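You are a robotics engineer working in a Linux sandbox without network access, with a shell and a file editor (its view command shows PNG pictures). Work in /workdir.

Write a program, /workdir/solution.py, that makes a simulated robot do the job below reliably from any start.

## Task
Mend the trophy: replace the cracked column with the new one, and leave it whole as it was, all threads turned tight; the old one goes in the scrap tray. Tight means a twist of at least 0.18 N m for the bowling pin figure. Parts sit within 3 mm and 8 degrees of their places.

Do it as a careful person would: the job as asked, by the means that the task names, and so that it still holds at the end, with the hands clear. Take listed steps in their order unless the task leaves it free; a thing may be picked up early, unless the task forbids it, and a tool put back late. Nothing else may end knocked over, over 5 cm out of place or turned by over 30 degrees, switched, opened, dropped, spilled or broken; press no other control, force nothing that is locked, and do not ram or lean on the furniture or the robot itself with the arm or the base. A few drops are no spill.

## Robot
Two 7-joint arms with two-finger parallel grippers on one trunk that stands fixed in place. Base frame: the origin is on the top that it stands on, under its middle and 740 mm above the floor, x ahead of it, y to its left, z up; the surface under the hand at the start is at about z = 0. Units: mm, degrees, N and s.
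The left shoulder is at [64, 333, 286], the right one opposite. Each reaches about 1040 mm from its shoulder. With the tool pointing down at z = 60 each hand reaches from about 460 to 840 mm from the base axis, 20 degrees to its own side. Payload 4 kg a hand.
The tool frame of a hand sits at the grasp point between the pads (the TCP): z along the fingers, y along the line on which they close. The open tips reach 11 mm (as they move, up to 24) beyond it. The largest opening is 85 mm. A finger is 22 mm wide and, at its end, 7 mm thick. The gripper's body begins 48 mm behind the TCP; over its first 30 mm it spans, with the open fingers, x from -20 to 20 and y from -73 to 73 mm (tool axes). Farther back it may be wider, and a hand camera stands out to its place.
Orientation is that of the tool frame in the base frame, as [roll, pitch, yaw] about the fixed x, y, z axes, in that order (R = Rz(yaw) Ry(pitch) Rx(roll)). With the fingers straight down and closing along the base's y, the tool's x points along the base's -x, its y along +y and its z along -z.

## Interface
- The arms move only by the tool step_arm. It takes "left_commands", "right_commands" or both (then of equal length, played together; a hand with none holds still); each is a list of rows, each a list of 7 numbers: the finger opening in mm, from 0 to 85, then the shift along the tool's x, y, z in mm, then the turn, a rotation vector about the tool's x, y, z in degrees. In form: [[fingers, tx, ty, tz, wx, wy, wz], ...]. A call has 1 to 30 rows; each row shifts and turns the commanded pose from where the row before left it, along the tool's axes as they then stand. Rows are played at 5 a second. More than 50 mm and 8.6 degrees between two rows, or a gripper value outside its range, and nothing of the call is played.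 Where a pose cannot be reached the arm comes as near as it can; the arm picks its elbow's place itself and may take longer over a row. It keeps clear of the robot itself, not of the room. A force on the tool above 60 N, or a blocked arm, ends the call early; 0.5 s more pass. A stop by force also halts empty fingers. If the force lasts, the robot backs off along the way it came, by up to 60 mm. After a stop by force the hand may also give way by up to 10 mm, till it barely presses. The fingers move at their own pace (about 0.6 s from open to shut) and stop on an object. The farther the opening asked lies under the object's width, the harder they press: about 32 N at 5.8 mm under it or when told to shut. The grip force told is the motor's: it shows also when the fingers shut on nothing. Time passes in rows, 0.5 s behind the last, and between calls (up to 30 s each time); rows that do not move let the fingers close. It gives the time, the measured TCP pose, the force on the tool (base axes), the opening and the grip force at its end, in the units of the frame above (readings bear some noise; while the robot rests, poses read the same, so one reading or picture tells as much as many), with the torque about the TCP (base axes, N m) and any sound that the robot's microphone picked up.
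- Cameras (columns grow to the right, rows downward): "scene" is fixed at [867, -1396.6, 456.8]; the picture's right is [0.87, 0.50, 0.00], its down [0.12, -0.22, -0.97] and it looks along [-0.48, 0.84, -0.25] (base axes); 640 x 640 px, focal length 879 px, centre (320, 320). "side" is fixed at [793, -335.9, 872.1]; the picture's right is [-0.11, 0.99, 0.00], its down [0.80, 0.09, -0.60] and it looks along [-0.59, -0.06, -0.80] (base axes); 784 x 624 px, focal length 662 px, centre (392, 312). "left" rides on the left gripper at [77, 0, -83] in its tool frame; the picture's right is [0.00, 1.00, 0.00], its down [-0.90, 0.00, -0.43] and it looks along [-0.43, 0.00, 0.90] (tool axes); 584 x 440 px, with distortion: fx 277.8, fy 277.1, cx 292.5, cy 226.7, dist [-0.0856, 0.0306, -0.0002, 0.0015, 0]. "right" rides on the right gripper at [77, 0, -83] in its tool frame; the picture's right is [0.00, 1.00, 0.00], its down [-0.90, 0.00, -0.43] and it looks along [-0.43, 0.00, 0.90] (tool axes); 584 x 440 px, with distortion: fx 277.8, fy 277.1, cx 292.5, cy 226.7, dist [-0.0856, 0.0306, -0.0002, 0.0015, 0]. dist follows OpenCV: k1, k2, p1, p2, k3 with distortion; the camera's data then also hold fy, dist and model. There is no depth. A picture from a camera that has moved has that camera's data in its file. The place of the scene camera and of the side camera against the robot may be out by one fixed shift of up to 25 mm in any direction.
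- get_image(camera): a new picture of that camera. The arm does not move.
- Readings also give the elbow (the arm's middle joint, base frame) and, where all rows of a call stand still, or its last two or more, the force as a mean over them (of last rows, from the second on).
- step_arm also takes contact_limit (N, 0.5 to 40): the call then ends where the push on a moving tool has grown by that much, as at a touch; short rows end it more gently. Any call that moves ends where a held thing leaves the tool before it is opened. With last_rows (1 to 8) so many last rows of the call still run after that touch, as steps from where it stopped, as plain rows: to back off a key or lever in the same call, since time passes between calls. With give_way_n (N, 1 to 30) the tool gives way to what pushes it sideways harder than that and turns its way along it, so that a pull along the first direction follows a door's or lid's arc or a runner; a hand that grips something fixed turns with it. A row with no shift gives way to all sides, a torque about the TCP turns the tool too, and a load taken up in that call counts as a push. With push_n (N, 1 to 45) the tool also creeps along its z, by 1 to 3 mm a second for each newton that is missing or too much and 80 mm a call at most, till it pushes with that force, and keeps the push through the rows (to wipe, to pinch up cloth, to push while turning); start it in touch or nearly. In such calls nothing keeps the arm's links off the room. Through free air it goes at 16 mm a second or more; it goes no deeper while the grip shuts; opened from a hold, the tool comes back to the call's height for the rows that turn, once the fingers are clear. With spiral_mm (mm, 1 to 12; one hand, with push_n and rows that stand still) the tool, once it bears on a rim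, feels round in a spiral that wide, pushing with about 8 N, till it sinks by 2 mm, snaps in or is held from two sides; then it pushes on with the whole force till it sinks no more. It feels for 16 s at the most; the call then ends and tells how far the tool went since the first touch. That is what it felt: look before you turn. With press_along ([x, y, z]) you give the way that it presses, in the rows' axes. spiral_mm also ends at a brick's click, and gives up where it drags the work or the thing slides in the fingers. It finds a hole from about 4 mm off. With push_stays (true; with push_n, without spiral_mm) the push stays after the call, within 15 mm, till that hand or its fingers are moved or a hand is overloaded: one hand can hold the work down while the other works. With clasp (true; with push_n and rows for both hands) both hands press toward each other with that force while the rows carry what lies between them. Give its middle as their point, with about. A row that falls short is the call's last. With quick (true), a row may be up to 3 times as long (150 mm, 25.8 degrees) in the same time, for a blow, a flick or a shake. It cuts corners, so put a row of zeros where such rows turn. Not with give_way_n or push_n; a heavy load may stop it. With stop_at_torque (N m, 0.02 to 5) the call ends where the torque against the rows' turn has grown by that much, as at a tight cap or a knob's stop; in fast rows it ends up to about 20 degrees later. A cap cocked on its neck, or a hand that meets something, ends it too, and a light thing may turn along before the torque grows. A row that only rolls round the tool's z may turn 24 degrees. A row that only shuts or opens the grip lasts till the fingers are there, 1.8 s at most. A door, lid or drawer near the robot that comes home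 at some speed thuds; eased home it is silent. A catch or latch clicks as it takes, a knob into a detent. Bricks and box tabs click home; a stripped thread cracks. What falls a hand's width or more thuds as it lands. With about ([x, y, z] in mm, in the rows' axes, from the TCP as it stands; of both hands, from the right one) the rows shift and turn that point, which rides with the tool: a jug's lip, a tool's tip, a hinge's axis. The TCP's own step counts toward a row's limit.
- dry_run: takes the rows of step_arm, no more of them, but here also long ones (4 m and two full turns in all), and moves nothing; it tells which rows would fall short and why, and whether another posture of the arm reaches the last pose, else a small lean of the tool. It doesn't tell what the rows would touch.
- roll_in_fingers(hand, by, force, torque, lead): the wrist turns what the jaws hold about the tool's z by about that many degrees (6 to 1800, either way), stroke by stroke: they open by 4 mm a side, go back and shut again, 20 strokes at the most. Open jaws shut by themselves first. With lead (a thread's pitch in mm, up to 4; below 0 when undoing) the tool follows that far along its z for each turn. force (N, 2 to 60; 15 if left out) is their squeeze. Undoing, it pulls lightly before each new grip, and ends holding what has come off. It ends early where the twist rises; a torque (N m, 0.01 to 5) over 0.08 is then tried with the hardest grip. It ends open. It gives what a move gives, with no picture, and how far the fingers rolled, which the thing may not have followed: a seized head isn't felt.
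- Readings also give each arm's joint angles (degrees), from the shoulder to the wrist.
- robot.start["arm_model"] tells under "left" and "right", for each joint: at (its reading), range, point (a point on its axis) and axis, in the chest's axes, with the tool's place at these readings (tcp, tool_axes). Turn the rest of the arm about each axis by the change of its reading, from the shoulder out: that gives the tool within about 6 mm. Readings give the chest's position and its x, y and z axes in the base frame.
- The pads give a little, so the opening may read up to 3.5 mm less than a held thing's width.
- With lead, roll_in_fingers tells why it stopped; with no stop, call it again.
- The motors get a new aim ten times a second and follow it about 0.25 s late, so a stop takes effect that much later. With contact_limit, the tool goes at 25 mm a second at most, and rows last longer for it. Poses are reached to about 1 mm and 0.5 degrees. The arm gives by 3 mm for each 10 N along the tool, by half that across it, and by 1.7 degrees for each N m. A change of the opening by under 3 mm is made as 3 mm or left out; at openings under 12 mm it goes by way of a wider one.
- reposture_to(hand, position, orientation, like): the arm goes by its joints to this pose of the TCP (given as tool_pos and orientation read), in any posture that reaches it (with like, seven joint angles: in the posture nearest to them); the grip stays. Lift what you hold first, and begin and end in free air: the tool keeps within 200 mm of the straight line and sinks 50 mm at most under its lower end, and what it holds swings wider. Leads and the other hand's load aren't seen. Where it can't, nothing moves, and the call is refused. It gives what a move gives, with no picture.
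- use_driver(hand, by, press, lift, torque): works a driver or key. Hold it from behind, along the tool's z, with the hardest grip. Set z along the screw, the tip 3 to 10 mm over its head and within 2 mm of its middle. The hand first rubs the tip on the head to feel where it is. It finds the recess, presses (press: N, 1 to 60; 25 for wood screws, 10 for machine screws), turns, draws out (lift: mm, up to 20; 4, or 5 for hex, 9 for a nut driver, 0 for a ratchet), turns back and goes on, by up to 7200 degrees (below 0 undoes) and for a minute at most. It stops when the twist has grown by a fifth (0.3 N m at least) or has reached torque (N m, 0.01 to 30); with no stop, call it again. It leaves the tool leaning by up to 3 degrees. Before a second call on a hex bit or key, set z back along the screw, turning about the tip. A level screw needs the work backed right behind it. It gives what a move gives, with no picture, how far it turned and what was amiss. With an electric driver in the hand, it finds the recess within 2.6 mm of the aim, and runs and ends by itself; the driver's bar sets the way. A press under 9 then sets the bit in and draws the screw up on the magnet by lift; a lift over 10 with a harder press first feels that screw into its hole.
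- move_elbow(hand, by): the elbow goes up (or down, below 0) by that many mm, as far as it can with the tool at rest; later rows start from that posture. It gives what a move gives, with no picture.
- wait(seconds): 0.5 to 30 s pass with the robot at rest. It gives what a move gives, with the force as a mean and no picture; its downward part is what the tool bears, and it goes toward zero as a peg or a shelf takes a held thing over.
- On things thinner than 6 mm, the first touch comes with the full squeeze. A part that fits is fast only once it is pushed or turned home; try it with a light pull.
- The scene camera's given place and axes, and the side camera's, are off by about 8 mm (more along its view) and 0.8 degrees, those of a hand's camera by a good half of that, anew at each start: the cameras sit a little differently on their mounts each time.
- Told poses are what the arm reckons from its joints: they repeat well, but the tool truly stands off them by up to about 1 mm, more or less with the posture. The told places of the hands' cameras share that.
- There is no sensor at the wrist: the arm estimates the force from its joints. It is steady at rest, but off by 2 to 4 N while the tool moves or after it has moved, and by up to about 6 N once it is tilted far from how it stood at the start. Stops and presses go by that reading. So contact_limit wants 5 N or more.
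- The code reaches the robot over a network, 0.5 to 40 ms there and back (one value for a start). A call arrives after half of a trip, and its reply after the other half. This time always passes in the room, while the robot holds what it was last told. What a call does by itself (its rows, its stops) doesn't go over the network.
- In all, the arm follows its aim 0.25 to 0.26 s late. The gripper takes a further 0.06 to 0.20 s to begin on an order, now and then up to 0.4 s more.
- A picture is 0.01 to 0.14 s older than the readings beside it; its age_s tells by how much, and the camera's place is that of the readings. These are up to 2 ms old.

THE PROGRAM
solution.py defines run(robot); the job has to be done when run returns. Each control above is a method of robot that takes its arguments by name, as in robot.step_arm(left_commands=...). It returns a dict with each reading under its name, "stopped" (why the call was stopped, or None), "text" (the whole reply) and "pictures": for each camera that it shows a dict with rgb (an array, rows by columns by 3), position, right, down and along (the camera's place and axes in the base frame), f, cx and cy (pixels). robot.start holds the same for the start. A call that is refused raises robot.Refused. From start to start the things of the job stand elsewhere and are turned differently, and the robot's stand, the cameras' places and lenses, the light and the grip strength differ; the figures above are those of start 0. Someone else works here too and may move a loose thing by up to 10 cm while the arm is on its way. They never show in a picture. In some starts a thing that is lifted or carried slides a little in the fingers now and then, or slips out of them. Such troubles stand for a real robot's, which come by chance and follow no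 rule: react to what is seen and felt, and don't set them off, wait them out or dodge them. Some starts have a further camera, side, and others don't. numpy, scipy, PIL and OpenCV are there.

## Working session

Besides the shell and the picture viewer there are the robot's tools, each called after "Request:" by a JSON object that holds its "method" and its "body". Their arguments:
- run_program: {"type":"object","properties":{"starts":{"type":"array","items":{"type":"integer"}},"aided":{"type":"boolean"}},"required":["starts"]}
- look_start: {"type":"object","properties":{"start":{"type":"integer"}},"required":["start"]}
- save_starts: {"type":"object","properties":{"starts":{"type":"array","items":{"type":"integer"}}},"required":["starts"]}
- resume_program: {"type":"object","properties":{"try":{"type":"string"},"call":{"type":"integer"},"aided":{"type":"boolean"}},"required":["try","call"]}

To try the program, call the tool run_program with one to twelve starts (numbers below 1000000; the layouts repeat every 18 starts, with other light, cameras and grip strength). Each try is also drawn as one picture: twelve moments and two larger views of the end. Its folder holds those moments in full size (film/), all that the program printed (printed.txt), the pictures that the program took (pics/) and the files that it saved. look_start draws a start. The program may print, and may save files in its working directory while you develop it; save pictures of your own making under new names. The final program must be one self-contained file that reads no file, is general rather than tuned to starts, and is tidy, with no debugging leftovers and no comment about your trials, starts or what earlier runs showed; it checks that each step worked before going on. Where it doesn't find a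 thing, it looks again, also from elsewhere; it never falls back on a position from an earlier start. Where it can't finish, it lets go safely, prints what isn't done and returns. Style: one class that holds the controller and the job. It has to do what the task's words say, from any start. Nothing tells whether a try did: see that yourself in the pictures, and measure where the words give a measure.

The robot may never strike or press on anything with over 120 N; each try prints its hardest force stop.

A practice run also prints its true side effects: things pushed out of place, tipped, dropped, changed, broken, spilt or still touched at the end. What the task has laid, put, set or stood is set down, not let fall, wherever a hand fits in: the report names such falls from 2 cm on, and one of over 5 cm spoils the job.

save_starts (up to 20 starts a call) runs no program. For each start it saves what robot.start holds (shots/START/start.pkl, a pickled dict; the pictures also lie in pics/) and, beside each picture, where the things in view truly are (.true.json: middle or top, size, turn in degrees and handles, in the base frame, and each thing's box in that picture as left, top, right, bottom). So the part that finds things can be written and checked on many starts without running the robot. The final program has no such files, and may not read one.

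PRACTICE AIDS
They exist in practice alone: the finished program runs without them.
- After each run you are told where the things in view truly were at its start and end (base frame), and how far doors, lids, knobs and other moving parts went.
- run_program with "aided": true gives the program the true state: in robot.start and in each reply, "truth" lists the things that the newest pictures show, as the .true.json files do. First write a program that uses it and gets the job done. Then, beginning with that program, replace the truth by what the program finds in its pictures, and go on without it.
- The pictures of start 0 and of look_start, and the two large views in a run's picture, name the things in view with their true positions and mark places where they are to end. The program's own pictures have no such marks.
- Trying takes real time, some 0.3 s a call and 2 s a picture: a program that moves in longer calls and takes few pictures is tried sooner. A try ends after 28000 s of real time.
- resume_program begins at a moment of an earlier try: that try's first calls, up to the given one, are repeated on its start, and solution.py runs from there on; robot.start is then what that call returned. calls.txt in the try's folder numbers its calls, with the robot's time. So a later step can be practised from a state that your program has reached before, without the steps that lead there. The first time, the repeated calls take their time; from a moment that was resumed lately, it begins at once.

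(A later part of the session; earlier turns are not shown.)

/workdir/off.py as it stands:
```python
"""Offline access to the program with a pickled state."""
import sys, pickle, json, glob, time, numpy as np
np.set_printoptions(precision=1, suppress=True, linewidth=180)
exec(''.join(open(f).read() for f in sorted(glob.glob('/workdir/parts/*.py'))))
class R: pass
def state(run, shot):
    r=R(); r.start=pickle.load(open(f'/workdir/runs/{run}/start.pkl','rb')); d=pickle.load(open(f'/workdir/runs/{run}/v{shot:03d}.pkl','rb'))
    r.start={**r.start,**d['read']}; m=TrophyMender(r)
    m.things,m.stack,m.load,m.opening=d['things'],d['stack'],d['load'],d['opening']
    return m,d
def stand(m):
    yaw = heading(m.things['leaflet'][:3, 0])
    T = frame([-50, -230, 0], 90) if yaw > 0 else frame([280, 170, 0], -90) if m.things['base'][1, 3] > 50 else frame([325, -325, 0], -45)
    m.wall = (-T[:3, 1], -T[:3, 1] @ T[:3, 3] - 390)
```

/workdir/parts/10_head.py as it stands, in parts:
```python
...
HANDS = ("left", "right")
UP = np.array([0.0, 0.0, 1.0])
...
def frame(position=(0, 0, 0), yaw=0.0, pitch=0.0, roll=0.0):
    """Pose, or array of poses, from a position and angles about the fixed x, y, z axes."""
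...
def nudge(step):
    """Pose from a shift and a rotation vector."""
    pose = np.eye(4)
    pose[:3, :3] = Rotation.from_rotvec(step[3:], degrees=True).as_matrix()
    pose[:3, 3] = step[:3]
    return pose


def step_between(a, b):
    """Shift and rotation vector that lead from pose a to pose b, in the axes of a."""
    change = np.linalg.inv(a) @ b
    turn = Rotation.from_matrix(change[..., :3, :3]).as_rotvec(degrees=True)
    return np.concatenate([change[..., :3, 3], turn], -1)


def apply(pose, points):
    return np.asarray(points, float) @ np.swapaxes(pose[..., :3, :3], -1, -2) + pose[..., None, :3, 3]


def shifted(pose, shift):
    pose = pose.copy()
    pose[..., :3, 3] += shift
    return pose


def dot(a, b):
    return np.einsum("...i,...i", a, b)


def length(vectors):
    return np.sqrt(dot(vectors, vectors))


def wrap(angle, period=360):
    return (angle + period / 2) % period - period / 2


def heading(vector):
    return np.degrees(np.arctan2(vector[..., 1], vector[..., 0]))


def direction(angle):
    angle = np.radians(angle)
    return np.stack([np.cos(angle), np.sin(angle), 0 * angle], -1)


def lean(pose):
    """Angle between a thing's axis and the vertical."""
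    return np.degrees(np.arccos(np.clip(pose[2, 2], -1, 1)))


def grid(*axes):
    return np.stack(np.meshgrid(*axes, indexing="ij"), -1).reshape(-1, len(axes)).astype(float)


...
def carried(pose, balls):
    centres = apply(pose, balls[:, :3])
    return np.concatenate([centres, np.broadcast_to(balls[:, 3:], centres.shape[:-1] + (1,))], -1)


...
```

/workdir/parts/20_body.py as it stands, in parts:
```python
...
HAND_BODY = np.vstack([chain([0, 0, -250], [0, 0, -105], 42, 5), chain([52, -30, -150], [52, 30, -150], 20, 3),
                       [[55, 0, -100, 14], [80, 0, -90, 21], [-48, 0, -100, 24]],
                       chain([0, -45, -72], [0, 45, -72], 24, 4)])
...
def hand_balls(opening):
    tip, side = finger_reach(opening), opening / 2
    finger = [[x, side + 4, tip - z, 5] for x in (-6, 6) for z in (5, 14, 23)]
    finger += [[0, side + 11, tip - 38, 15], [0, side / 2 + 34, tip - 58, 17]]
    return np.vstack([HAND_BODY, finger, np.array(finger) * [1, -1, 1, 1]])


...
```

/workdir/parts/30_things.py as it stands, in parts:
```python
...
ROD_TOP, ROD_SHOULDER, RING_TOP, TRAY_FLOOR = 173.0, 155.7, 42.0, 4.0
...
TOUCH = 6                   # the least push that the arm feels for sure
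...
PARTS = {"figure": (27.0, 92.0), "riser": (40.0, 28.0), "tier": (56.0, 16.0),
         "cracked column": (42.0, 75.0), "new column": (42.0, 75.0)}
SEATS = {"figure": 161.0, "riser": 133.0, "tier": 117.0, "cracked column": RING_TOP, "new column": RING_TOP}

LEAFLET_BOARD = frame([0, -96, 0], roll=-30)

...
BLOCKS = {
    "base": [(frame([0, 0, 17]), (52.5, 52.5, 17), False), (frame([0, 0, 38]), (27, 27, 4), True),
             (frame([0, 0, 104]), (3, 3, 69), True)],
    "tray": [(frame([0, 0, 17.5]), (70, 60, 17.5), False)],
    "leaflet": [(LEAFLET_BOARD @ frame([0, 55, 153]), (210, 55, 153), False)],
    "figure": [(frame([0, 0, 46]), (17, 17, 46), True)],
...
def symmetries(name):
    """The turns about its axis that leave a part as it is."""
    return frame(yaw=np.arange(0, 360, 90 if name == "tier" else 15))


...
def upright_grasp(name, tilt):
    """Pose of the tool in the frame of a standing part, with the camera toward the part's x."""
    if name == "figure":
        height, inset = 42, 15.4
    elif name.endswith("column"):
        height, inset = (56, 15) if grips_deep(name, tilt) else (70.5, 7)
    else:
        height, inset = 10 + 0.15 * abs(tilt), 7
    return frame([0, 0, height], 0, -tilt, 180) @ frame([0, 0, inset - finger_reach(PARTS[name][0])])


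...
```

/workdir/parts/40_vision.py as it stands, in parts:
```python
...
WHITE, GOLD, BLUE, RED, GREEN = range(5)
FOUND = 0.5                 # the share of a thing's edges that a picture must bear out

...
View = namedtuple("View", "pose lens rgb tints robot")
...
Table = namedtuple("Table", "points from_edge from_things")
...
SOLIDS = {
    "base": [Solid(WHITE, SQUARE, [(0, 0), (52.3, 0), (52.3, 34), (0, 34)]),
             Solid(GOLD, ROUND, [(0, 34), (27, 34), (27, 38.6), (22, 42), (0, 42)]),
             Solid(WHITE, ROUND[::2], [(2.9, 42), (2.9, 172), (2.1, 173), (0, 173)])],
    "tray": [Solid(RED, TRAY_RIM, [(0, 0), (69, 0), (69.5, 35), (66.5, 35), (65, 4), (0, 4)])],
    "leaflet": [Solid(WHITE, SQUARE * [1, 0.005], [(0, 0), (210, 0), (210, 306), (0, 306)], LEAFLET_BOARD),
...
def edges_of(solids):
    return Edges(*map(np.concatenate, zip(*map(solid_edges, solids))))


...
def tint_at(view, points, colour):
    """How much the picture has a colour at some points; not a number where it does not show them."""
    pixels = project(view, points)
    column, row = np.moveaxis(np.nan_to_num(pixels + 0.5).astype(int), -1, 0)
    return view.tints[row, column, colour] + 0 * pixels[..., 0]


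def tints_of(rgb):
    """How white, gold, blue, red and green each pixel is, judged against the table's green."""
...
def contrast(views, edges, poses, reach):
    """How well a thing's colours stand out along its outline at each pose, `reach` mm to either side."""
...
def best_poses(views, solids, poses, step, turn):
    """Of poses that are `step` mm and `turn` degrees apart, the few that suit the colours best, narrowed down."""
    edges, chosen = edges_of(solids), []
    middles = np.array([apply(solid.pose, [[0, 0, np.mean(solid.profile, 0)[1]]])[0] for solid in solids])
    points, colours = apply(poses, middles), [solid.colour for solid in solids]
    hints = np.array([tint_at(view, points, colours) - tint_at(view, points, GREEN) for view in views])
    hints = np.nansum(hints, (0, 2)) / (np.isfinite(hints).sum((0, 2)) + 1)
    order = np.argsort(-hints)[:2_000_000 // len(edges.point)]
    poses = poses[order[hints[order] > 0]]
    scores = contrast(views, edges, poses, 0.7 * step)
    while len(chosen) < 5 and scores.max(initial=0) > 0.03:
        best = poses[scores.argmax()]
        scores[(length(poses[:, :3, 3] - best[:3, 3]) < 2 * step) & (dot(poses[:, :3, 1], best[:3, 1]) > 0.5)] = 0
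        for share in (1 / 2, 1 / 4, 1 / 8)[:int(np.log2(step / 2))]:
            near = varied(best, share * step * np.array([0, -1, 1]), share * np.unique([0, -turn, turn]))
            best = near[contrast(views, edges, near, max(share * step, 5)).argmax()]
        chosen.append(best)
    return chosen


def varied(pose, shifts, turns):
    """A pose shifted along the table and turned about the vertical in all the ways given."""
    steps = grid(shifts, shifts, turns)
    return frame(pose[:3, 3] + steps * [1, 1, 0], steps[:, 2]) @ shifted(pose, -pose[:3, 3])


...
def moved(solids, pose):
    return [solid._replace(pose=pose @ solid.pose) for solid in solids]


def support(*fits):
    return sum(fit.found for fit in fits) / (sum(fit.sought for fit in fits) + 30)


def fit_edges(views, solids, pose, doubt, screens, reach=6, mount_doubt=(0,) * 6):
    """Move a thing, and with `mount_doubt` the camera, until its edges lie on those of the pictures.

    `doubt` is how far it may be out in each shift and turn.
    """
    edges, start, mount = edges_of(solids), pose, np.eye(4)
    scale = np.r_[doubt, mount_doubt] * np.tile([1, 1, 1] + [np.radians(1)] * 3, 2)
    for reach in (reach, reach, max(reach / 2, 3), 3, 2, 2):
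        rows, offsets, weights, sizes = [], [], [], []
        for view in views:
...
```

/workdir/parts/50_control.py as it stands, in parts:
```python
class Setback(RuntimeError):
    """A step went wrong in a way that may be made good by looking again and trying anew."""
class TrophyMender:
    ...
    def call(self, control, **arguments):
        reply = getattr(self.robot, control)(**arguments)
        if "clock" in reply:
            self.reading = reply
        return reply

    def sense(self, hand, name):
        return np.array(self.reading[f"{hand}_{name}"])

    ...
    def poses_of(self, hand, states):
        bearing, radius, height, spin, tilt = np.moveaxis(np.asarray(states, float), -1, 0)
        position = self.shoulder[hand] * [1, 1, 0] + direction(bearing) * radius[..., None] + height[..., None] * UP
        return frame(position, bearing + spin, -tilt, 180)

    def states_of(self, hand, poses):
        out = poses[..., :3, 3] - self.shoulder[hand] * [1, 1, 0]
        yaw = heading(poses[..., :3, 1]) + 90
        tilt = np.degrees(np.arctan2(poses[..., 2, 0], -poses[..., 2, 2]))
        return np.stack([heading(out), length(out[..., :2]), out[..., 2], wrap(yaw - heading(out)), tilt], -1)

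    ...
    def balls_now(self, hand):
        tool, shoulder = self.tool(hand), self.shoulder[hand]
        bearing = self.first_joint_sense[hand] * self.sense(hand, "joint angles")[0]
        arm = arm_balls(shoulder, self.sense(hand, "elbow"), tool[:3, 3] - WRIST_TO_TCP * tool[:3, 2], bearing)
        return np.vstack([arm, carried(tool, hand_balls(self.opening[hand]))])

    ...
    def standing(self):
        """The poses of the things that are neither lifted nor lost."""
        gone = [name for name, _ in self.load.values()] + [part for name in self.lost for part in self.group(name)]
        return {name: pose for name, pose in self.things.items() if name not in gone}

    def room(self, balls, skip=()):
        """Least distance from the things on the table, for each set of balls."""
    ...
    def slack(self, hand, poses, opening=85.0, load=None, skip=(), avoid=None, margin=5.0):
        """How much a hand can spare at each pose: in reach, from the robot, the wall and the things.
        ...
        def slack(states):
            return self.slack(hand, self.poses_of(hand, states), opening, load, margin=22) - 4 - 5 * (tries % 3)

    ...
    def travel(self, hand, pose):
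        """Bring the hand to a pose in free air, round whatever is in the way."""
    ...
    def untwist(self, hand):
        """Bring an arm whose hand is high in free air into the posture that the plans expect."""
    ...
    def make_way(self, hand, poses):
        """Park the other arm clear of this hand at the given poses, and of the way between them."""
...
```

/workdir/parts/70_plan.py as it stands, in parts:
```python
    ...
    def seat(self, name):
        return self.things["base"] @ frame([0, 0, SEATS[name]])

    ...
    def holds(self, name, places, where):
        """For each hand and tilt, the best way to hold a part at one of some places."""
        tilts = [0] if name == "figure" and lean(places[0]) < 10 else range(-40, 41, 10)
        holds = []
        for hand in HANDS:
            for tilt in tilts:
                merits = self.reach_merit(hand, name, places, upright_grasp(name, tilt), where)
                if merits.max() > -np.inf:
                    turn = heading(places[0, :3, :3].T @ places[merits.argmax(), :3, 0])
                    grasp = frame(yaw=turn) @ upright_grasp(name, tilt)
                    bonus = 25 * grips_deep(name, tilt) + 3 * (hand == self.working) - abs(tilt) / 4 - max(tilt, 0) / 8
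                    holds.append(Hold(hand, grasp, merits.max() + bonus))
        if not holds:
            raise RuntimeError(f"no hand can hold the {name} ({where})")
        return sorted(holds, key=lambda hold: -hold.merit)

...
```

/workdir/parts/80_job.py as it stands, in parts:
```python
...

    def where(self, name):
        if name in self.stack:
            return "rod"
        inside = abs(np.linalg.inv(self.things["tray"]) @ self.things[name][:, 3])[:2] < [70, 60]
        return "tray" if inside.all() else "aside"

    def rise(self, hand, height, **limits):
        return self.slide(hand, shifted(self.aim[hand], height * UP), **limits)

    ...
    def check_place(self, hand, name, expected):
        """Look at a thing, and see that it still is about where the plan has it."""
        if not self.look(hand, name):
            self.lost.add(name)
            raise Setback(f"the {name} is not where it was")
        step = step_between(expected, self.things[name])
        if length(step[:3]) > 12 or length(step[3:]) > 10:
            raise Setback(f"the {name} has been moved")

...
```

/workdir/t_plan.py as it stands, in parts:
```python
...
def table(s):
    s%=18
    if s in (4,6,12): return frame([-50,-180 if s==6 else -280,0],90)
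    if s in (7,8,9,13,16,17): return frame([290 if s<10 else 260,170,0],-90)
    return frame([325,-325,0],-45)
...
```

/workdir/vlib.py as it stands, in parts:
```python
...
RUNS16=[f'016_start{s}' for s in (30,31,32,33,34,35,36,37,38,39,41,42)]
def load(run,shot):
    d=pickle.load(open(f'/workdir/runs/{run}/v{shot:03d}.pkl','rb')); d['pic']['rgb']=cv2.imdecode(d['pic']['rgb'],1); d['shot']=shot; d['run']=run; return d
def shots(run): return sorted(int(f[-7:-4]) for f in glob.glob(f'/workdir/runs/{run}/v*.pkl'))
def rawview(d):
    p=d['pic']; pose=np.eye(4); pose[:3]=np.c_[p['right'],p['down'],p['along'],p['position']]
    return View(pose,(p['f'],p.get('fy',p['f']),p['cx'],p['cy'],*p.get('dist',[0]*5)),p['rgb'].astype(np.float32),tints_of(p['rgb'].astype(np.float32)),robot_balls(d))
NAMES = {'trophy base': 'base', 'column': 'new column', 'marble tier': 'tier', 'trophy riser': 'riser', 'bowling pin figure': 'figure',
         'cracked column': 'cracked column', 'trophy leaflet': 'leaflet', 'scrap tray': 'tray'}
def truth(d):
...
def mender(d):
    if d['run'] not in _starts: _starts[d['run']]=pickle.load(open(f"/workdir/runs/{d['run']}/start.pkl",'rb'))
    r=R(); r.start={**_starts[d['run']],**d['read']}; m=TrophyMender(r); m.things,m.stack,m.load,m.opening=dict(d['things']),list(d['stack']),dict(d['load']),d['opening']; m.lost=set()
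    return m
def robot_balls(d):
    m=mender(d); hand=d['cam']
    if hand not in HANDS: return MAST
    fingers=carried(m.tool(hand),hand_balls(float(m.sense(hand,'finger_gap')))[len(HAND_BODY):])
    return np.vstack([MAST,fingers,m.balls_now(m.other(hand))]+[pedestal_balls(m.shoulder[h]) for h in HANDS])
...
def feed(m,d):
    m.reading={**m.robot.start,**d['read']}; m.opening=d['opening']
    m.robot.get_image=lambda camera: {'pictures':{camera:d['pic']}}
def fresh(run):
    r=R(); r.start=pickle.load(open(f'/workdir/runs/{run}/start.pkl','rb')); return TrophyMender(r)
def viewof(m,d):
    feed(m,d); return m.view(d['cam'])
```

```bash
cd /workdir; cat > t9.py <<'EOF'
from vlib import *
# when were things moved, and how did the runs end
for run in RUNS16:
    prev={}; 
    for s in shots(run):
        d=pickle.load(open(f'/workdir/runs/{run}/v{s:03d}.pkl','rb')); T=truth(d)
        held=[v[0] for v in d['load'].values()]
        for n,p in T.items():
            if n in held: prev.pop(n,None); continue
            if n in prev and length(prev[n][1][:3,3]-p[:3,3])>15: print(run,n,'moved between',prev[n][0],s,d['where'][-4:],(p[:3,3]-prev[n][1][:3,3]),round(wrap(heading(p[:3,0])-heading(prev[n][1][:3,0]))),'stack',d['stack'])
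            prev[n]=(s,p)
        for n in held: prev.pop(n,None)
    print(run,s,'end tier-base yaw',wrap(heading(T['tier'][:3,0])-heading(T['base'][:3,0]),90).round(), 'offs',[length((T[n]-T['base'])[:2,3]).round(1) for n in ('new column','tier','riser','figure')])
EOF
OMP_NUM_THREADS=1 timeout 500 python3 t9.py
```

```text
016_start30 72 end tier-base yaw 0.0 offs [np.float64(0.0), np.float64(1.0), np.float64(0.0), np.float64(0.0)]
016_start31 80 end tier-base yaw 0.0 offs [np.float64(1.0), np.float64(1.0), np.float64(0.0), np.float64(0.0)]
016_start32 73 end tier-base yaw 0.0 offs [np.float64(1.0), np.float64(1.4), np.float64(1.4), np.float64(0.0)]
016_start33 73 end tier-base yaw -1.0 offs [np.float64(1.0), np.float64(0.0), np.float64(1.4), np.float64(0.0)]
016_start34 76 end tier-base yaw 1.0 offs [np.float64(1.0), np.float64(1.0), np.float64(1.0), np.float64(0.0)]
016_start35 riser moved between 50 51 ['reach_for', 'check_place', 'look', 'snap'] [38. 83.  0.] -2 stack ['new column', 'tier']
016_start35 81 end tier-base yaw 0.0 offs [np.float64(1.4), np.float64(0.0), np.float64(0.0), np.float64(0.0)]
016_start36 tier moved between 41 42 ['reach_for', 'check_place', 'look', 'snap'] [74. -2.  0.] 5 stack ['new column']
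016_start36 78 end tier-base yaw 0.0 offs [np.float64(0.0), np.float64(1.0), np.float64(1.0), np.float64(0.0)]
016_start37 riser moved between 51 52 ['reach_for', 'check_place', 'look', 'snap'] [-39.  31.   0.] 2 stack ['new column', 'tier']
016_start37 82 end tier-base yaw 0.0 offs [np.float64(1.0), np.float64(1.0), np.float64(0.0), np.float64(0.0)]
016_start38 73 end tier-base yaw 0.0 offs [np.float64(0.0), np.float64(0.0), np.float64(1.0), np.float64(0.0)]
016_start39 new column moved between 36 37 ['reach_for', 'check_place', 'look', 'snap'] [ 25. -73.   0.] 1 stack []
016_start39 81 end tier-base yaw -1.0 offs [np.float64(1.0), np.float64(1.0), np.float64(1.0), np.float64(0.0)]
016_start41 73 end tier-base yaw -1.0 offs [np.float64(1.0), np.float64(1.0), np.float64(0.0), np.float64(0.0)]
016_start42 73 end tier-base yaw 0.0 offs [np.float64(1.0), np.float64(1.0), np.float64(1.0), np.float64(0.0)]
```

```bash
cd /workdir; cp -r parts /tmp/parts_ctx4; cat > parts/60_perception.py <<'EOF'

    # ------------------------------------------------------------------------------- perception

    def view(self, hand):
        picture = self.call("get_image", camera=hand)["pictures"][hand]
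        pose = np.eye(4)
        pose[:3] = np.c_[picture["right"], picture["down"], picture["along"], picture["position"]]
        lens = (picture["f"], picture.get("fy", picture["f"]), picture["cx"], picture["cy"], *picture.get("dist", [0] * 5))
        rgb = picture["rgb"].astype(np.float32)
        fingers = carried(self.tool(hand), hand_balls(self.sense(hand, "finger_gap"))[len(HAND_BODY):])
        robot = np.vstack([self.fixtures, fingers, self.balls_now(self.other(hand))])
        return View(pose @ self.mount.get(hand, np.eye(4)), lens, rgb, tints_of(rgb), robot)

    def group(self, name):
        """A thing and what rides on it."""
        return [name] + self.stack * (name == "base")

    def solids(self, name):
        own = np.linalg.inv(self.things[name])
        return [solid for part in self.group(name) for solid in moved(SOLIDS[part], own @ self.things[part])]

    def screens(self, name):
        """The solids that may hide some of a thing."""
        poses = {**self.standing(), **{part: self.tool(hand) @ pose for hand, (part, pose) in self.load.items()}}
        return [solid for other, pose in poses.items() if other not in self.group(name) + ["tray", "leaflet"]
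                for solid in moved(SOLIDS[other], pose)]

    def record(self, name, pose):
        """Note where a thing is; of the turns that look alike, the one nearest to its last."""
        alike = pose @ symmetries(name)
        change = alike[dot(alike[:, :3, 0], self.things[name][:3, 0]).argmax()] @ np.linalg.inv(self.things[name])
        for part in self.group(name):
            self.things[part] = change @ self.things[part]
        self.lost.discard(name)

    def weigh(self, name, views, start):
        """Fit a thing to each view from a first guess, on its level; gives the merit and the mean pose."""
        solids, screens, ground = self.solids(name), self.screens(name), frame(start[:3, 3])
        doubt, reach = ((5, 5, 0, 0, 0, 5), 3) if len(views) == 1 else ((5, 5, 3, 0, 0, 5), 7)
        fits = [fit_edges([view], moved(solids, np.linalg.inv(ground) @ start), ground, doubt, screens) for view in views]
        mean = np.average([step_between(ground, fit.pose) for fit in fits], 0, [fit.found + 1e-3 for fit in fits])
        pose = ground @ nudge(mean * [1, 1, 0, 1, 1, 1]) @ np.linalg.inv(ground) @ start
        colour = contrast(views, edges_of(solids), pose[None], reach)[0]
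        return (support(*fits) + colour) * (colour > 0.05), pose

    def choose(self, name, views, guesses):
        """Record a thing at the best of some guesses; False where the pictures bear none out."""
        merit, pose = max((self.weigh(name, views, guess) for guess in guesses), key=lambda pair: pair[0], default=(0, None))
        if merit > FOUND:
            self.record(name, pose)
        return merit > FOUND

    def guesses(self, name, views, rest=np.eye(4), radius=np.inf):
        """The likeliest poses of a thing that rests in some way within a radius of its last place."""
        step, turn = {"leaflet": (40, 12), "tray": (20, 18), "base": (20, 18)}.get(name, (10, 18))
        period = 360 if abs(rest[2, 2]) < 0.5 else PERIODS.get(name, 0)
        points = self.table.points
        points = points[~(points % step).any(1) & (length((points - self.things[name][:3, 3])[:, :2]) < radius)]
        points = points + TRAY_FLOOR * UP * (name in PARTS) * self.in_tray(points)[:, None]
        poses = (frame(points[:, None], np.arange(0, max(period, 1), turn)) @ rest).reshape(-1, 4, 4)
        free = self.room(carried(poses @ BLOCKS[name][0][0], np.zeros((1, 4))), self.group(name) + ["tray"]) > 5
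        return best_poses(views, self.solids(name), poses[free], step, turn * (period > 0))

    def search_near(self, name, views):
        """Seek a thing where it should be, and then as far as someone may have moved it."""
        expected = self.things[name]
        turn = 7 * (name in PERIODS or lean(expected) > 45)
        near = best_poses(views, self.solids(name), varied(expected, [-8, 0, 8], np.unique([0, -turn, turn])), 8, turn)
        rest = min(RESTS.get(name, [np.eye(4)]), key=lambda rest: abs(lean(rest) - lean(expected)))
        return self.choose(name, views, [expected] + near) or self.choose(name, views, self.guesses(name, views, rest, 130))

    def search_all(self, name, views, radius):
        """Seek a thing that may have fallen: standing, lying or back on the rod."""
        guesses = [guess for rest in RESTS.get(name, [np.eye(4)]) for guess in self.guesses(name, views, rest, radius)]
        if name in PARTS and SEATS[name] == RING_TOP + sum(PARTS[part][1] for part in self.stack):
            guesses += list(self.seat(name) @ frame(yaw=np.arange(0, PERIODS.get(name, 1), 10)))
        found = self.choose(name, views, guesses)
        if found and name in PARTS and self.things[name][2, 3] > RING_TOP - 1:
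            self.things[name][:3, 3] = self.seat(name)[:3, 3]
            self.stack.append(name)
        return found

    def look(self, hand, name):
        """Find a thing anew in the hand's picture, and note as lost whatever has left its place."""
        view = self.view(hand)
        name = "base" if name in self.stack else name
        if not self.search_near(name, [view]):
            self.lost.add(name)
        for other, pose in self.standing().items():
            if other not in self.stack + ["leaflet"] and tint_at(view, (pose @ BLOCKS[other][0][0])[:3, 3], GREEN) > 0.8:
                self.lost.add(other)

    def look_at_load(self, hand):
        """Measure how the load has slid and tipped in the fingers."""
        name, held = self.load[hand]
        view, screens, tool = self.view(hand), self.screens(name), self.tool(hand)
        fit = max((fit_edges([view], moved(SOLIDS[name], held), shifted(tool, slid * UP), (3, 1, 4, 2, 3, 1), screens)
                   for slid in (0, -4, -8, -12, 4)), key=support)
        if support(fit) > 0.3:
            self.load[hand] = (name, np.linalg.inv(tool) @ fit.pose @ held)

    def look_round(self, hand, position, spins):
        """Pictures from a position, with the camera turned several ways as far as there is room."""
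        state = self.states_of(hand, frame(position, roll=180))
        poses = self.poses_of(hand, [[*state[:3], spin, 0] for spin in sorted(spins, reverse=bool(self.state(hand)[3] > 0))])
        if self.wall is not None:
            self.make_way(hand, poses)
        views = []
        for pose in poses[self.slack(hand, poses, load=self.load.get(hand), margin=25) > 3]:
            self.travel(hand, pose)
            views.append(self.view(hand))
        return views

    def post(self, hand, height=470):
        """A position high up and close to the mast, where no wall can be."""
        return [260, 0.42 * self.shoulder[hand][1], height]

    def map_table(self, views):
        """Find the green top, and which of it is bare."""
        axis = np.arange(-1400, 1401, 10)
        points = grid(axis, axis, [0])
        green = np.any([tint_at(view, points, GREEN) > 0.5 for view in views], 0).reshape(len(axis), -1)
        green = cv2.morphologyEx(green.astype(np.uint8), cv2.MORPH_OPEN, np.ones((5, 5), np.uint8))
        if not green.any():
            raise RuntimeError("the table is not to be seen")
        labels = cv2.connectedComponents(green)[1]
        green = (labels == np.bincount(labels[labels > 0]).argmax()).astype(np.uint8)
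        top = cv2.fillConvexPoly(0 * green, cv2.convexHull(cv2.findNonZero(green)), 1)
        from_edge, from_things = (10 * cv2.distanceTransform(mask, cv2.DIST_L2, 5)[top > 0] for mask in (top, green))
        self.table = Table(points[top.ravel() > 0], from_edge, from_things)

    def find_wall(self):
        """The wall runs along that long edge of the table to which the leaflet has its back."""
        corners = cv2.boxPoints(cv2.minAreaRect(self.table.points[:, :2].astype(np.float32)))
        along = max(corners[1:3] - corners[:2], key=length)
        normal = direction(heading(along) + 90)
        normal *= -np.sign(normal @ self.things["leaflet"][:3, 1])
        self.wall = (normal, (self.table.points @ normal).min() - 5)

    def survey(self):
        """Draw both hands back to their posts, and from there find the table and all that is on it."""
        for hand in sorted(HANDS, key=lambda hand: abs(self.tool(hand)[1, 3])):
            state = self.states_of(hand, frame(self.post(hand), roll=180))
            self.travel(hand, self.poses_of(hand, [*state[:3], np.clip(self.state(hand)[3], -120, 120), 0]))
            self.untwist(hand)
        for height, spins in ((470, (-120, 0, 120)), (550, (-120, -60, 0, 60, 120))):
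            views = [view for hand in HANDS for view in self.look_round(hand, self.post(hand, height), spins)]
            self.map_table(views)
            for name in ("tray", "base", "leaflet", "new column"):
                if name in self.lost:
                    self.choose(name, views, self.guesses(name, views))
            if not self.lost:
                break
        if "leaflet" in self.lost:
            raise RuntimeError("the leaflet, which tells where the wall is, is not to be seen")
        self.find_wall()

    def calibrate(self, hand):
        """Find how a hand's camera sits on its mount, from pictures of the trophy taken all round."""
        views = self.look_round(hand, self.things["base"][:3, 3] + 330 * UP, (-110, 0, 110))
        if not (views and self.search_near("base", views)):
            self.lost.add("base")
            raise Setback("the base is not where it was")
        fit = fit_edges(views, self.solids("base"), self.things["base"], (5, 5, 0, 0, 0, 3), self.screens("base"), 10,
                        (4, 4, 6, 0.5, 0.5, 0.5))
        if support(fit) < 0.4:
            raise Setback(f"the pictures of the {hand} camera do not agree")
        self.mount[hand] = fit.mount
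        self.record("base", fit.pose)

    def find_lost(self):
        """Look for what has left its place: from over that place, from higher up, and then from both posts."""
        for name in sorted(self.lost):
            hand = self.working or HANDS[0]
            if self.tool(hand)[2, 3] < 280:
                self.rise(hand, 280 - self.tool(hand)[2, 3], contact_limit=TOUCH + 2)
            place, lowest = self.things[name][:3, 3] * [1, 1, 0], 400 if name == "base" else 330
            lookouts = [(hand, place + lowest * UP, 250), (hand, place + 450 * UP, 500),
                        (hand, self.post(hand), np.inf), (self.other(hand), self.post(self.other(hand)), np.inf)]
            for hand, position, radius in lookouts:
                views = self.look_round(hand, position, (-110, 0, 110))
                if views and self.search_all(name, views, radius):
                    break
            else:
                raise RuntimeError(f"the {name} is nowhere to be seen")
EOF
python3 - <<'EOF'
import re
def sub(path, a, b, n=1):
    s=open(path).read(); assert s.count(a)>=1,(path,a); assert n!=1 or s.count(a)==1,(path,a,s.count(a)); open(path,'w').write(s.replace(a,b))
P='/workdir/parts/'
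sub(P+'30_things.py','''LEAFLET_BOARD = frame''','''# name: the turn about its axis after which a thing that is not round looks the same again
PERIODS = {"leaflet": 360, "tray": 180, "base": 90, "tier": 90}
# name: the ways in which a part may come to rest, standing and lying
RESTS = {name: [np.eye(4), frame(position, pitch=pitch)] for name, position, pitch in (
    ("figure", [-35, 0, 18.8], 98.3), ("riser", [-14, 0, 20], 90),
    ("cracked column", [-37.5, 0, 21], 90), ("new column", [-37.5, 0, 21], 90))}

LEAFLET_BOARD = frame''')
sub(P+'30_things.py','''    """The turns about its axis that leave a part as it is."""
    return frame(yaw=np.arange(0, 360, 90 if name == "tier" else 15))''','''    """The turns about its axis that leave a thing as it is."""
    return frame(yaw=np.arange(0, 360, PERIODS.get(name, 15)))''')
sub(P+'30_things.py','height, inset = 42, 15.4','height, inset = (38, 7) if tilt else (42, 15.4)')
sub(P+'40_vision.py','FOUND = 0.5                 # the share of a thing\'s edges that a picture must bear out','FOUND = 0.6                 # what the share of edges borne out and the contrast of colours must add up to')
sub(P+'40_vision.py','while len(chosen) < 5 and','while len(chosen) < 4 + step / 5 and')
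sub(P+'70_plan.py','''        tilts = [0] if name == "figure" and lean(places[0]) < 10 else range(-40, 41, 10)
''','''        steepest = 70 if lean(places[0]) > 45 else 40 * (name != "figure")
''')
sub(P+'70_plan.py','for tilt in tilts:','for tilt in range(-steepest, steepest + 1, 10):')
sub(P+'80_job.py','''    def where(self, name):
        if name in self.stack:
            return "rod"
        inside = abs(np.linalg.inv(self.things["tray"]) @ self.things[name][:, 3])[:2] < [70, 60]
        return "tray" if inside.all() else "aside"
''','''    def in_tray(self, points):
        return (abs(apply(np.linalg.inv(self.things["tray"]), points))[:, :2] < [70, 60]).all(1)

    def where(self, name):
        return "rod" if name in self.stack else "tray" if self.in_tray([self.things[name][:3, 3]])[0] else "aside"
''')
sub(P+'80_job.py','''        if not self.look(hand, name):
            self.lost.add(name)
            raise Setback(f"the {name} is not where it was")
''','''        self.look(hand, name)
        if self.lost:
            raise Setback(f"the {min(self.lost)} is not where it was")
''')
EOF
cat > t6.py <<'EOF'
from vlib import *
runs=RUNS16+['014_start22','014_start25','014_start27','014_start19','015_start26','015_start28','015_start29']
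if len(sys.argv)>1: runs=runs[int(sys.argv[1])::2]
for run in runs:
    m=fresh(run); ds=[load(run,s) for s in range(1,7)]; t=time.time()
    vs=[viewof(m,d) for d in ds]; m.map_table(vs); K=load(run,9)['known']
    line=run[-2:]
    for n in ('tray','base','leaflet','new column'):
        dbg=sorted([m.weigh(n,vs,g) for g in m.guesses(n,vs)],key=lambda x:-x[0]); m.record(n,dbg[0][1])
        e=step_between(K[n],m.things[n]) if n in K else np.zeros(6)
        other=[x for x in dbg if length(step_between(x[1],dbg[0][1])[:3])>25 or abs(wrap(step_between(x[1],dbg[0][1])[5],PERIODS.get(n,1)))>30][:1]
        line+=f" | {n[:4]} "+' '.join(f'{x[0]:.2f}' for x in dbg[:1]+other)+f" e{length(e[:2]):.0f} {wrap(heading(m.things[n][:3,0])-heading(K[n][:3,0]),PERIODS.get(n,360)) if n in K and 'col' not in n else 0:.0f}"
    m.find_wall(); w=m.wall
    print(line, '| wall',round(heading(w[0]),1),round(w[1]),f'{time.time()-t:.0f}s',flush=True)
EOF
(OMP_NUM_THREADS=1 timeout 550 python3 t6.py 0 > /tmp/o0 2>&1 & OMP_NUM_THREADS=1 timeout 550 python3 t6.py 1 > /tmp/o1 2>&1; wait); cat /tmp/o0 /tmp/o1
```

```text
30 | tray 0.96 0.57 e1 0 | base 1.06 0.50 e3 -1 | leaf 1.14 0.41 e1 0 | new  1.12 0.48 e2 0 | wall 0.0 -385 18s
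32 | tray 0.91 0.62 e6 -1 | base 1.06 0.45 e6 -1 | leaf 1.12 0.61 e5 0 | new  0.86 0.21 e6 0 | wall -135.0 -493 19s
34 | tray 1.06 0.66 e3 1 | base 0.96 0.39 e4 0 | leaf 1.08 0.72 e3 -0 | new  0.91 0.00 e3 0 | wall -180.0 -645 20s
36 | tray 0.92 0.73 e15 0 | base 1.02 0.37 e3 -1 | leaf 1.08 0.67 e3 0 | new  0.89 e4 0 | wall -135.0 -486 20s
38 | tray 0.95 0.64 e3 -2 | base 1.03 0.39 e2 -1 | leaf 1.20 0.77 e4 -0 | new  1.08 0.45 e2 0 | wall -135.0 -486 18s
41 | tray 0.83 0.71 e8 0 | base 1.06 0.29 e2 -0 | leaf 1.22 0.81 e2 -0 | new  0.96 e3 0 | wall -135.0 -486 19s
22 | tray 0.97 0.53 e4 -0 | base 0.94 0.41 e7 0 | leaf 1.04 0.71 e7 -0 | new  1.06 0.49 e4 0 | wall 0.0 -455 17s
27 | tray 1.02 0.62 e5 -0 | base 0.97 0.36 e2 3 | leaf 1.04 0.64 e3 -0 | new  1.07 0.28 e3 0 | wall -180.0 -685 21s
26 | tray 1.14 0.70 e2 -0 | base 1.10 0.40 e2 -0 | leaf 1.30 0.74 e4 -0 | new  0.92 0.34 e3 0 | wall -180.0 -635 21s
29 | tray 1.03 0.67 e4 -0 | base 1.06 0.26 e3 -0 | leaf 1.03 0.68 e3 0 | new  1.02 e6 0 | wall -135.0 -493 18s
31 | tray 1.05 0.55 e1 -1 | base 1.05 0.31 e2 0 | leaf 1.17 0.67 e3 -0 | new  0.96 e2 0 | wall -180.0 -675 19s
33 | tray 1.02 0.71 e1 -0 | base 1.14 0.38 e1 1 | leaf 1.27 0.80 e1 -0 | new  1.05 0.30 e4 0 | wall -135.0 -493 20s
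35 | tray 0.88 0.60 e5 0 | base 0.77 0.49 e8 0 | leaf 0.74 0.57 e12 1 | new  0.68 0.30 e7 0 | wall -180.0 -695 21s
37 | tray 1.11 0.71 e8 1 | base 1.08 0.29 e2 0 | leaf 1.22 0.86 e1 -0 | new  1.00 e6 0 | wall -135.0 -493 17s
39 | tray 0.93 0.61 e14 1 | base 1.08 0.52 e4 0 | leaf 1.19 0.81 e1 1 | new  0.98 e8 0 | wall -135.0 -479 18s
42 | tray 0.98 0.63 e3 0 | base 0.93 0.32 e0 1 | leaf 1.17 0.82 e0 0 | new  1.00 0.46 e3 0 | wall 0.0 -435 19s
25 | tray 1.06 0.67 e3 0 | base 1.02 0.42 e1 -1 | leaf 1.11 0.63 e1 -0 | new  0.82 0.26 e1 0 | wall -180.0 -685 19s
19 | tray 1.09 0.60 e6 -1 | base 0.93 0.70 e1 -6 | leaf 1.25 0.78 e1 -0 | new  1.04 e1 0 | wall -135.0 -493 19s
28 | tray 0.87 0.61 e9 -2 | base 1.03 0.35 e3 -1 | leaf 1.16 0.72 e3 -1 | new  0.85 0.00 e8 0 | wall -135.0 -493 20s
```

```bash
cd /workdir; cat > t10.py <<'EOF'
from vlib import *
runs=RUNS16+['014_start22','014_start25','014_start27','014_start19']
rng=np.random.default_rng(1); out=[]
for run in runs[int(sys.argv[1])::2]:
    m=fresh(run); t=time.time()
    vs=[viewof(m,load(run,s)) for s in range(1,7)]; m.map_table(vs); table=m.table
    mounts={}; cal={h:[] for h in HANDS}
    for s in shots(run)[6:]:
        d=load(run,s); hand=d['cam']
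        if hand not in HANDS: continue
        w=d['where']; m=mender(d); m.table=table; T=truth(d)
        if 'calibrate' in w: cal[hand].append(d); continue
        if hand not in mounts:
            if not cal[hand]: continue
            c=mender(cal[hand][0]); c.table=table; views=[viewof(c,x) for x in cal[hand]]; c.look_round=lambda *a:views
            true=c.things['base'].copy(); c.record('base',true@frame([4,-4,0],2)); c.calibrate(hand); mounts[hand]=c.mount[hand]
            out.append(dict(kind='cal',run=run,shot=s,n=len(views),err=step_between(true,c.things['base']),mount=step_between(np.eye(4),mounts[hand])))
        m.mount=mounts; feed(m,d)
        if 'look_at_load' in w:
            name=m.load[hand][0]; before=m.tool(hand)@m.load[hand][1]; t1=time.time()
            sup=[]; old=support
            m.look_at_load(hand); after=m.tool(hand)@m.load[hand][1]
            v=m.view(hand); f=fit_edges([v],SOLIDS[name],after,(.1,)*6,m.screens(name),2)
            raw=[x for x in d['truth'] if NAMES.get(x['name'])==name]
            if not raw: continue
            mid=lambda p:apply(p,[[0,0,PARTS[name][1]/2]])[0]
            out.append(dict(kind='load',run=run,shot=s,name=name,sup=support(f),err=(mid(after)-raw[0]['centre'])@m.tool(hand)[:3,:3],prior=(mid(before)-raw[0]['centre'])@m.tool(hand)[:3,:3],tilt=lean(after),true_tilt=raw[0]['tilt'],t=time.time()-t1))
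        elif 'look' in w:
            # the thing looked at: the one nearest under the tool
            tool=m.tool(hand); held=[v[0] for v in m.load.values()]
            cands=[n for n in m.standing() if n not in m.stack+['leaflet'] and not (n=='cracked column' and held)]
            name=min(cands,key=lambda n:length((m.things[n][:3,3]-tool[:3,3])[:2])+30*(n=='tray' and not held))
            if name=='tray' and not held: name='cracked column'
            if name not in T and name!='tray': continue
            true=T.get(name,m.things[name]).copy()
            if 'figure' in m.stack and 'figure' in T: m.things['figure'][2,3]=T['figure'][2,3]
            if name=='base':
                for p in m.stack: m.things[p]=m.things['base']@frame([0,0,m.things[p][2,3]])
            m.record(name,m.things[name]@frame([*rng.normal(0,3,2),0],rng.normal(0,2))); t1=time.time()
            merits=[]; wg=m.weigh
            def spy(*a):
                r=wg(*a); merits.append(r[0]); return r
            m.weigh=spy; m.look(hand,name)
            e=(m.things[name][:3,3]-true[:3,3])@frame(yaw=heading(tool[:3,1])+90)[:3,:3]
            out.append(dict(kind='look',run=run,shot=s,name=name,where=w[-4],merit=max(merits),n=len(merits),lost=set(m.lost),err=e,yaw=wrap(heading(m.things[name][:3,0])-heading(true[:3,0]),PERIODS.get(name,1e-3)),h=tool[2,3]-true[2,3],stack=len(m.stack),t=time.time()-t1))
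    print(run,f'{time.time()-t:.0f}s',flush=True)
pickle.dump(out,open(f'/tmp/t10_{sys.argv[1]}.pkl','wb'))
EOF
(OMP_NUM_THREADS=1 timeout 570 python3 t10.py 0 > /tmp/o0 2>&1 & OMP_NUM_THREADS=1 timeout 570 python3 t10.py 1 > /tmp/o1 2>&1; wait); cat /tmp/o0 /tmp/o1 | tail -30
```

```text
016_start30 33s
016_start32 31s
016_start34 34s
016_start36 34s
016_start38 33s
016_start41 33s
014_start22 33s
014_start27 37s
016_start31 36s
016_start33 31s
016_start35 34s
016_start37 34s
016_start39 39s
016_start42 35s
014_start25 36s
014_start19 11s
```

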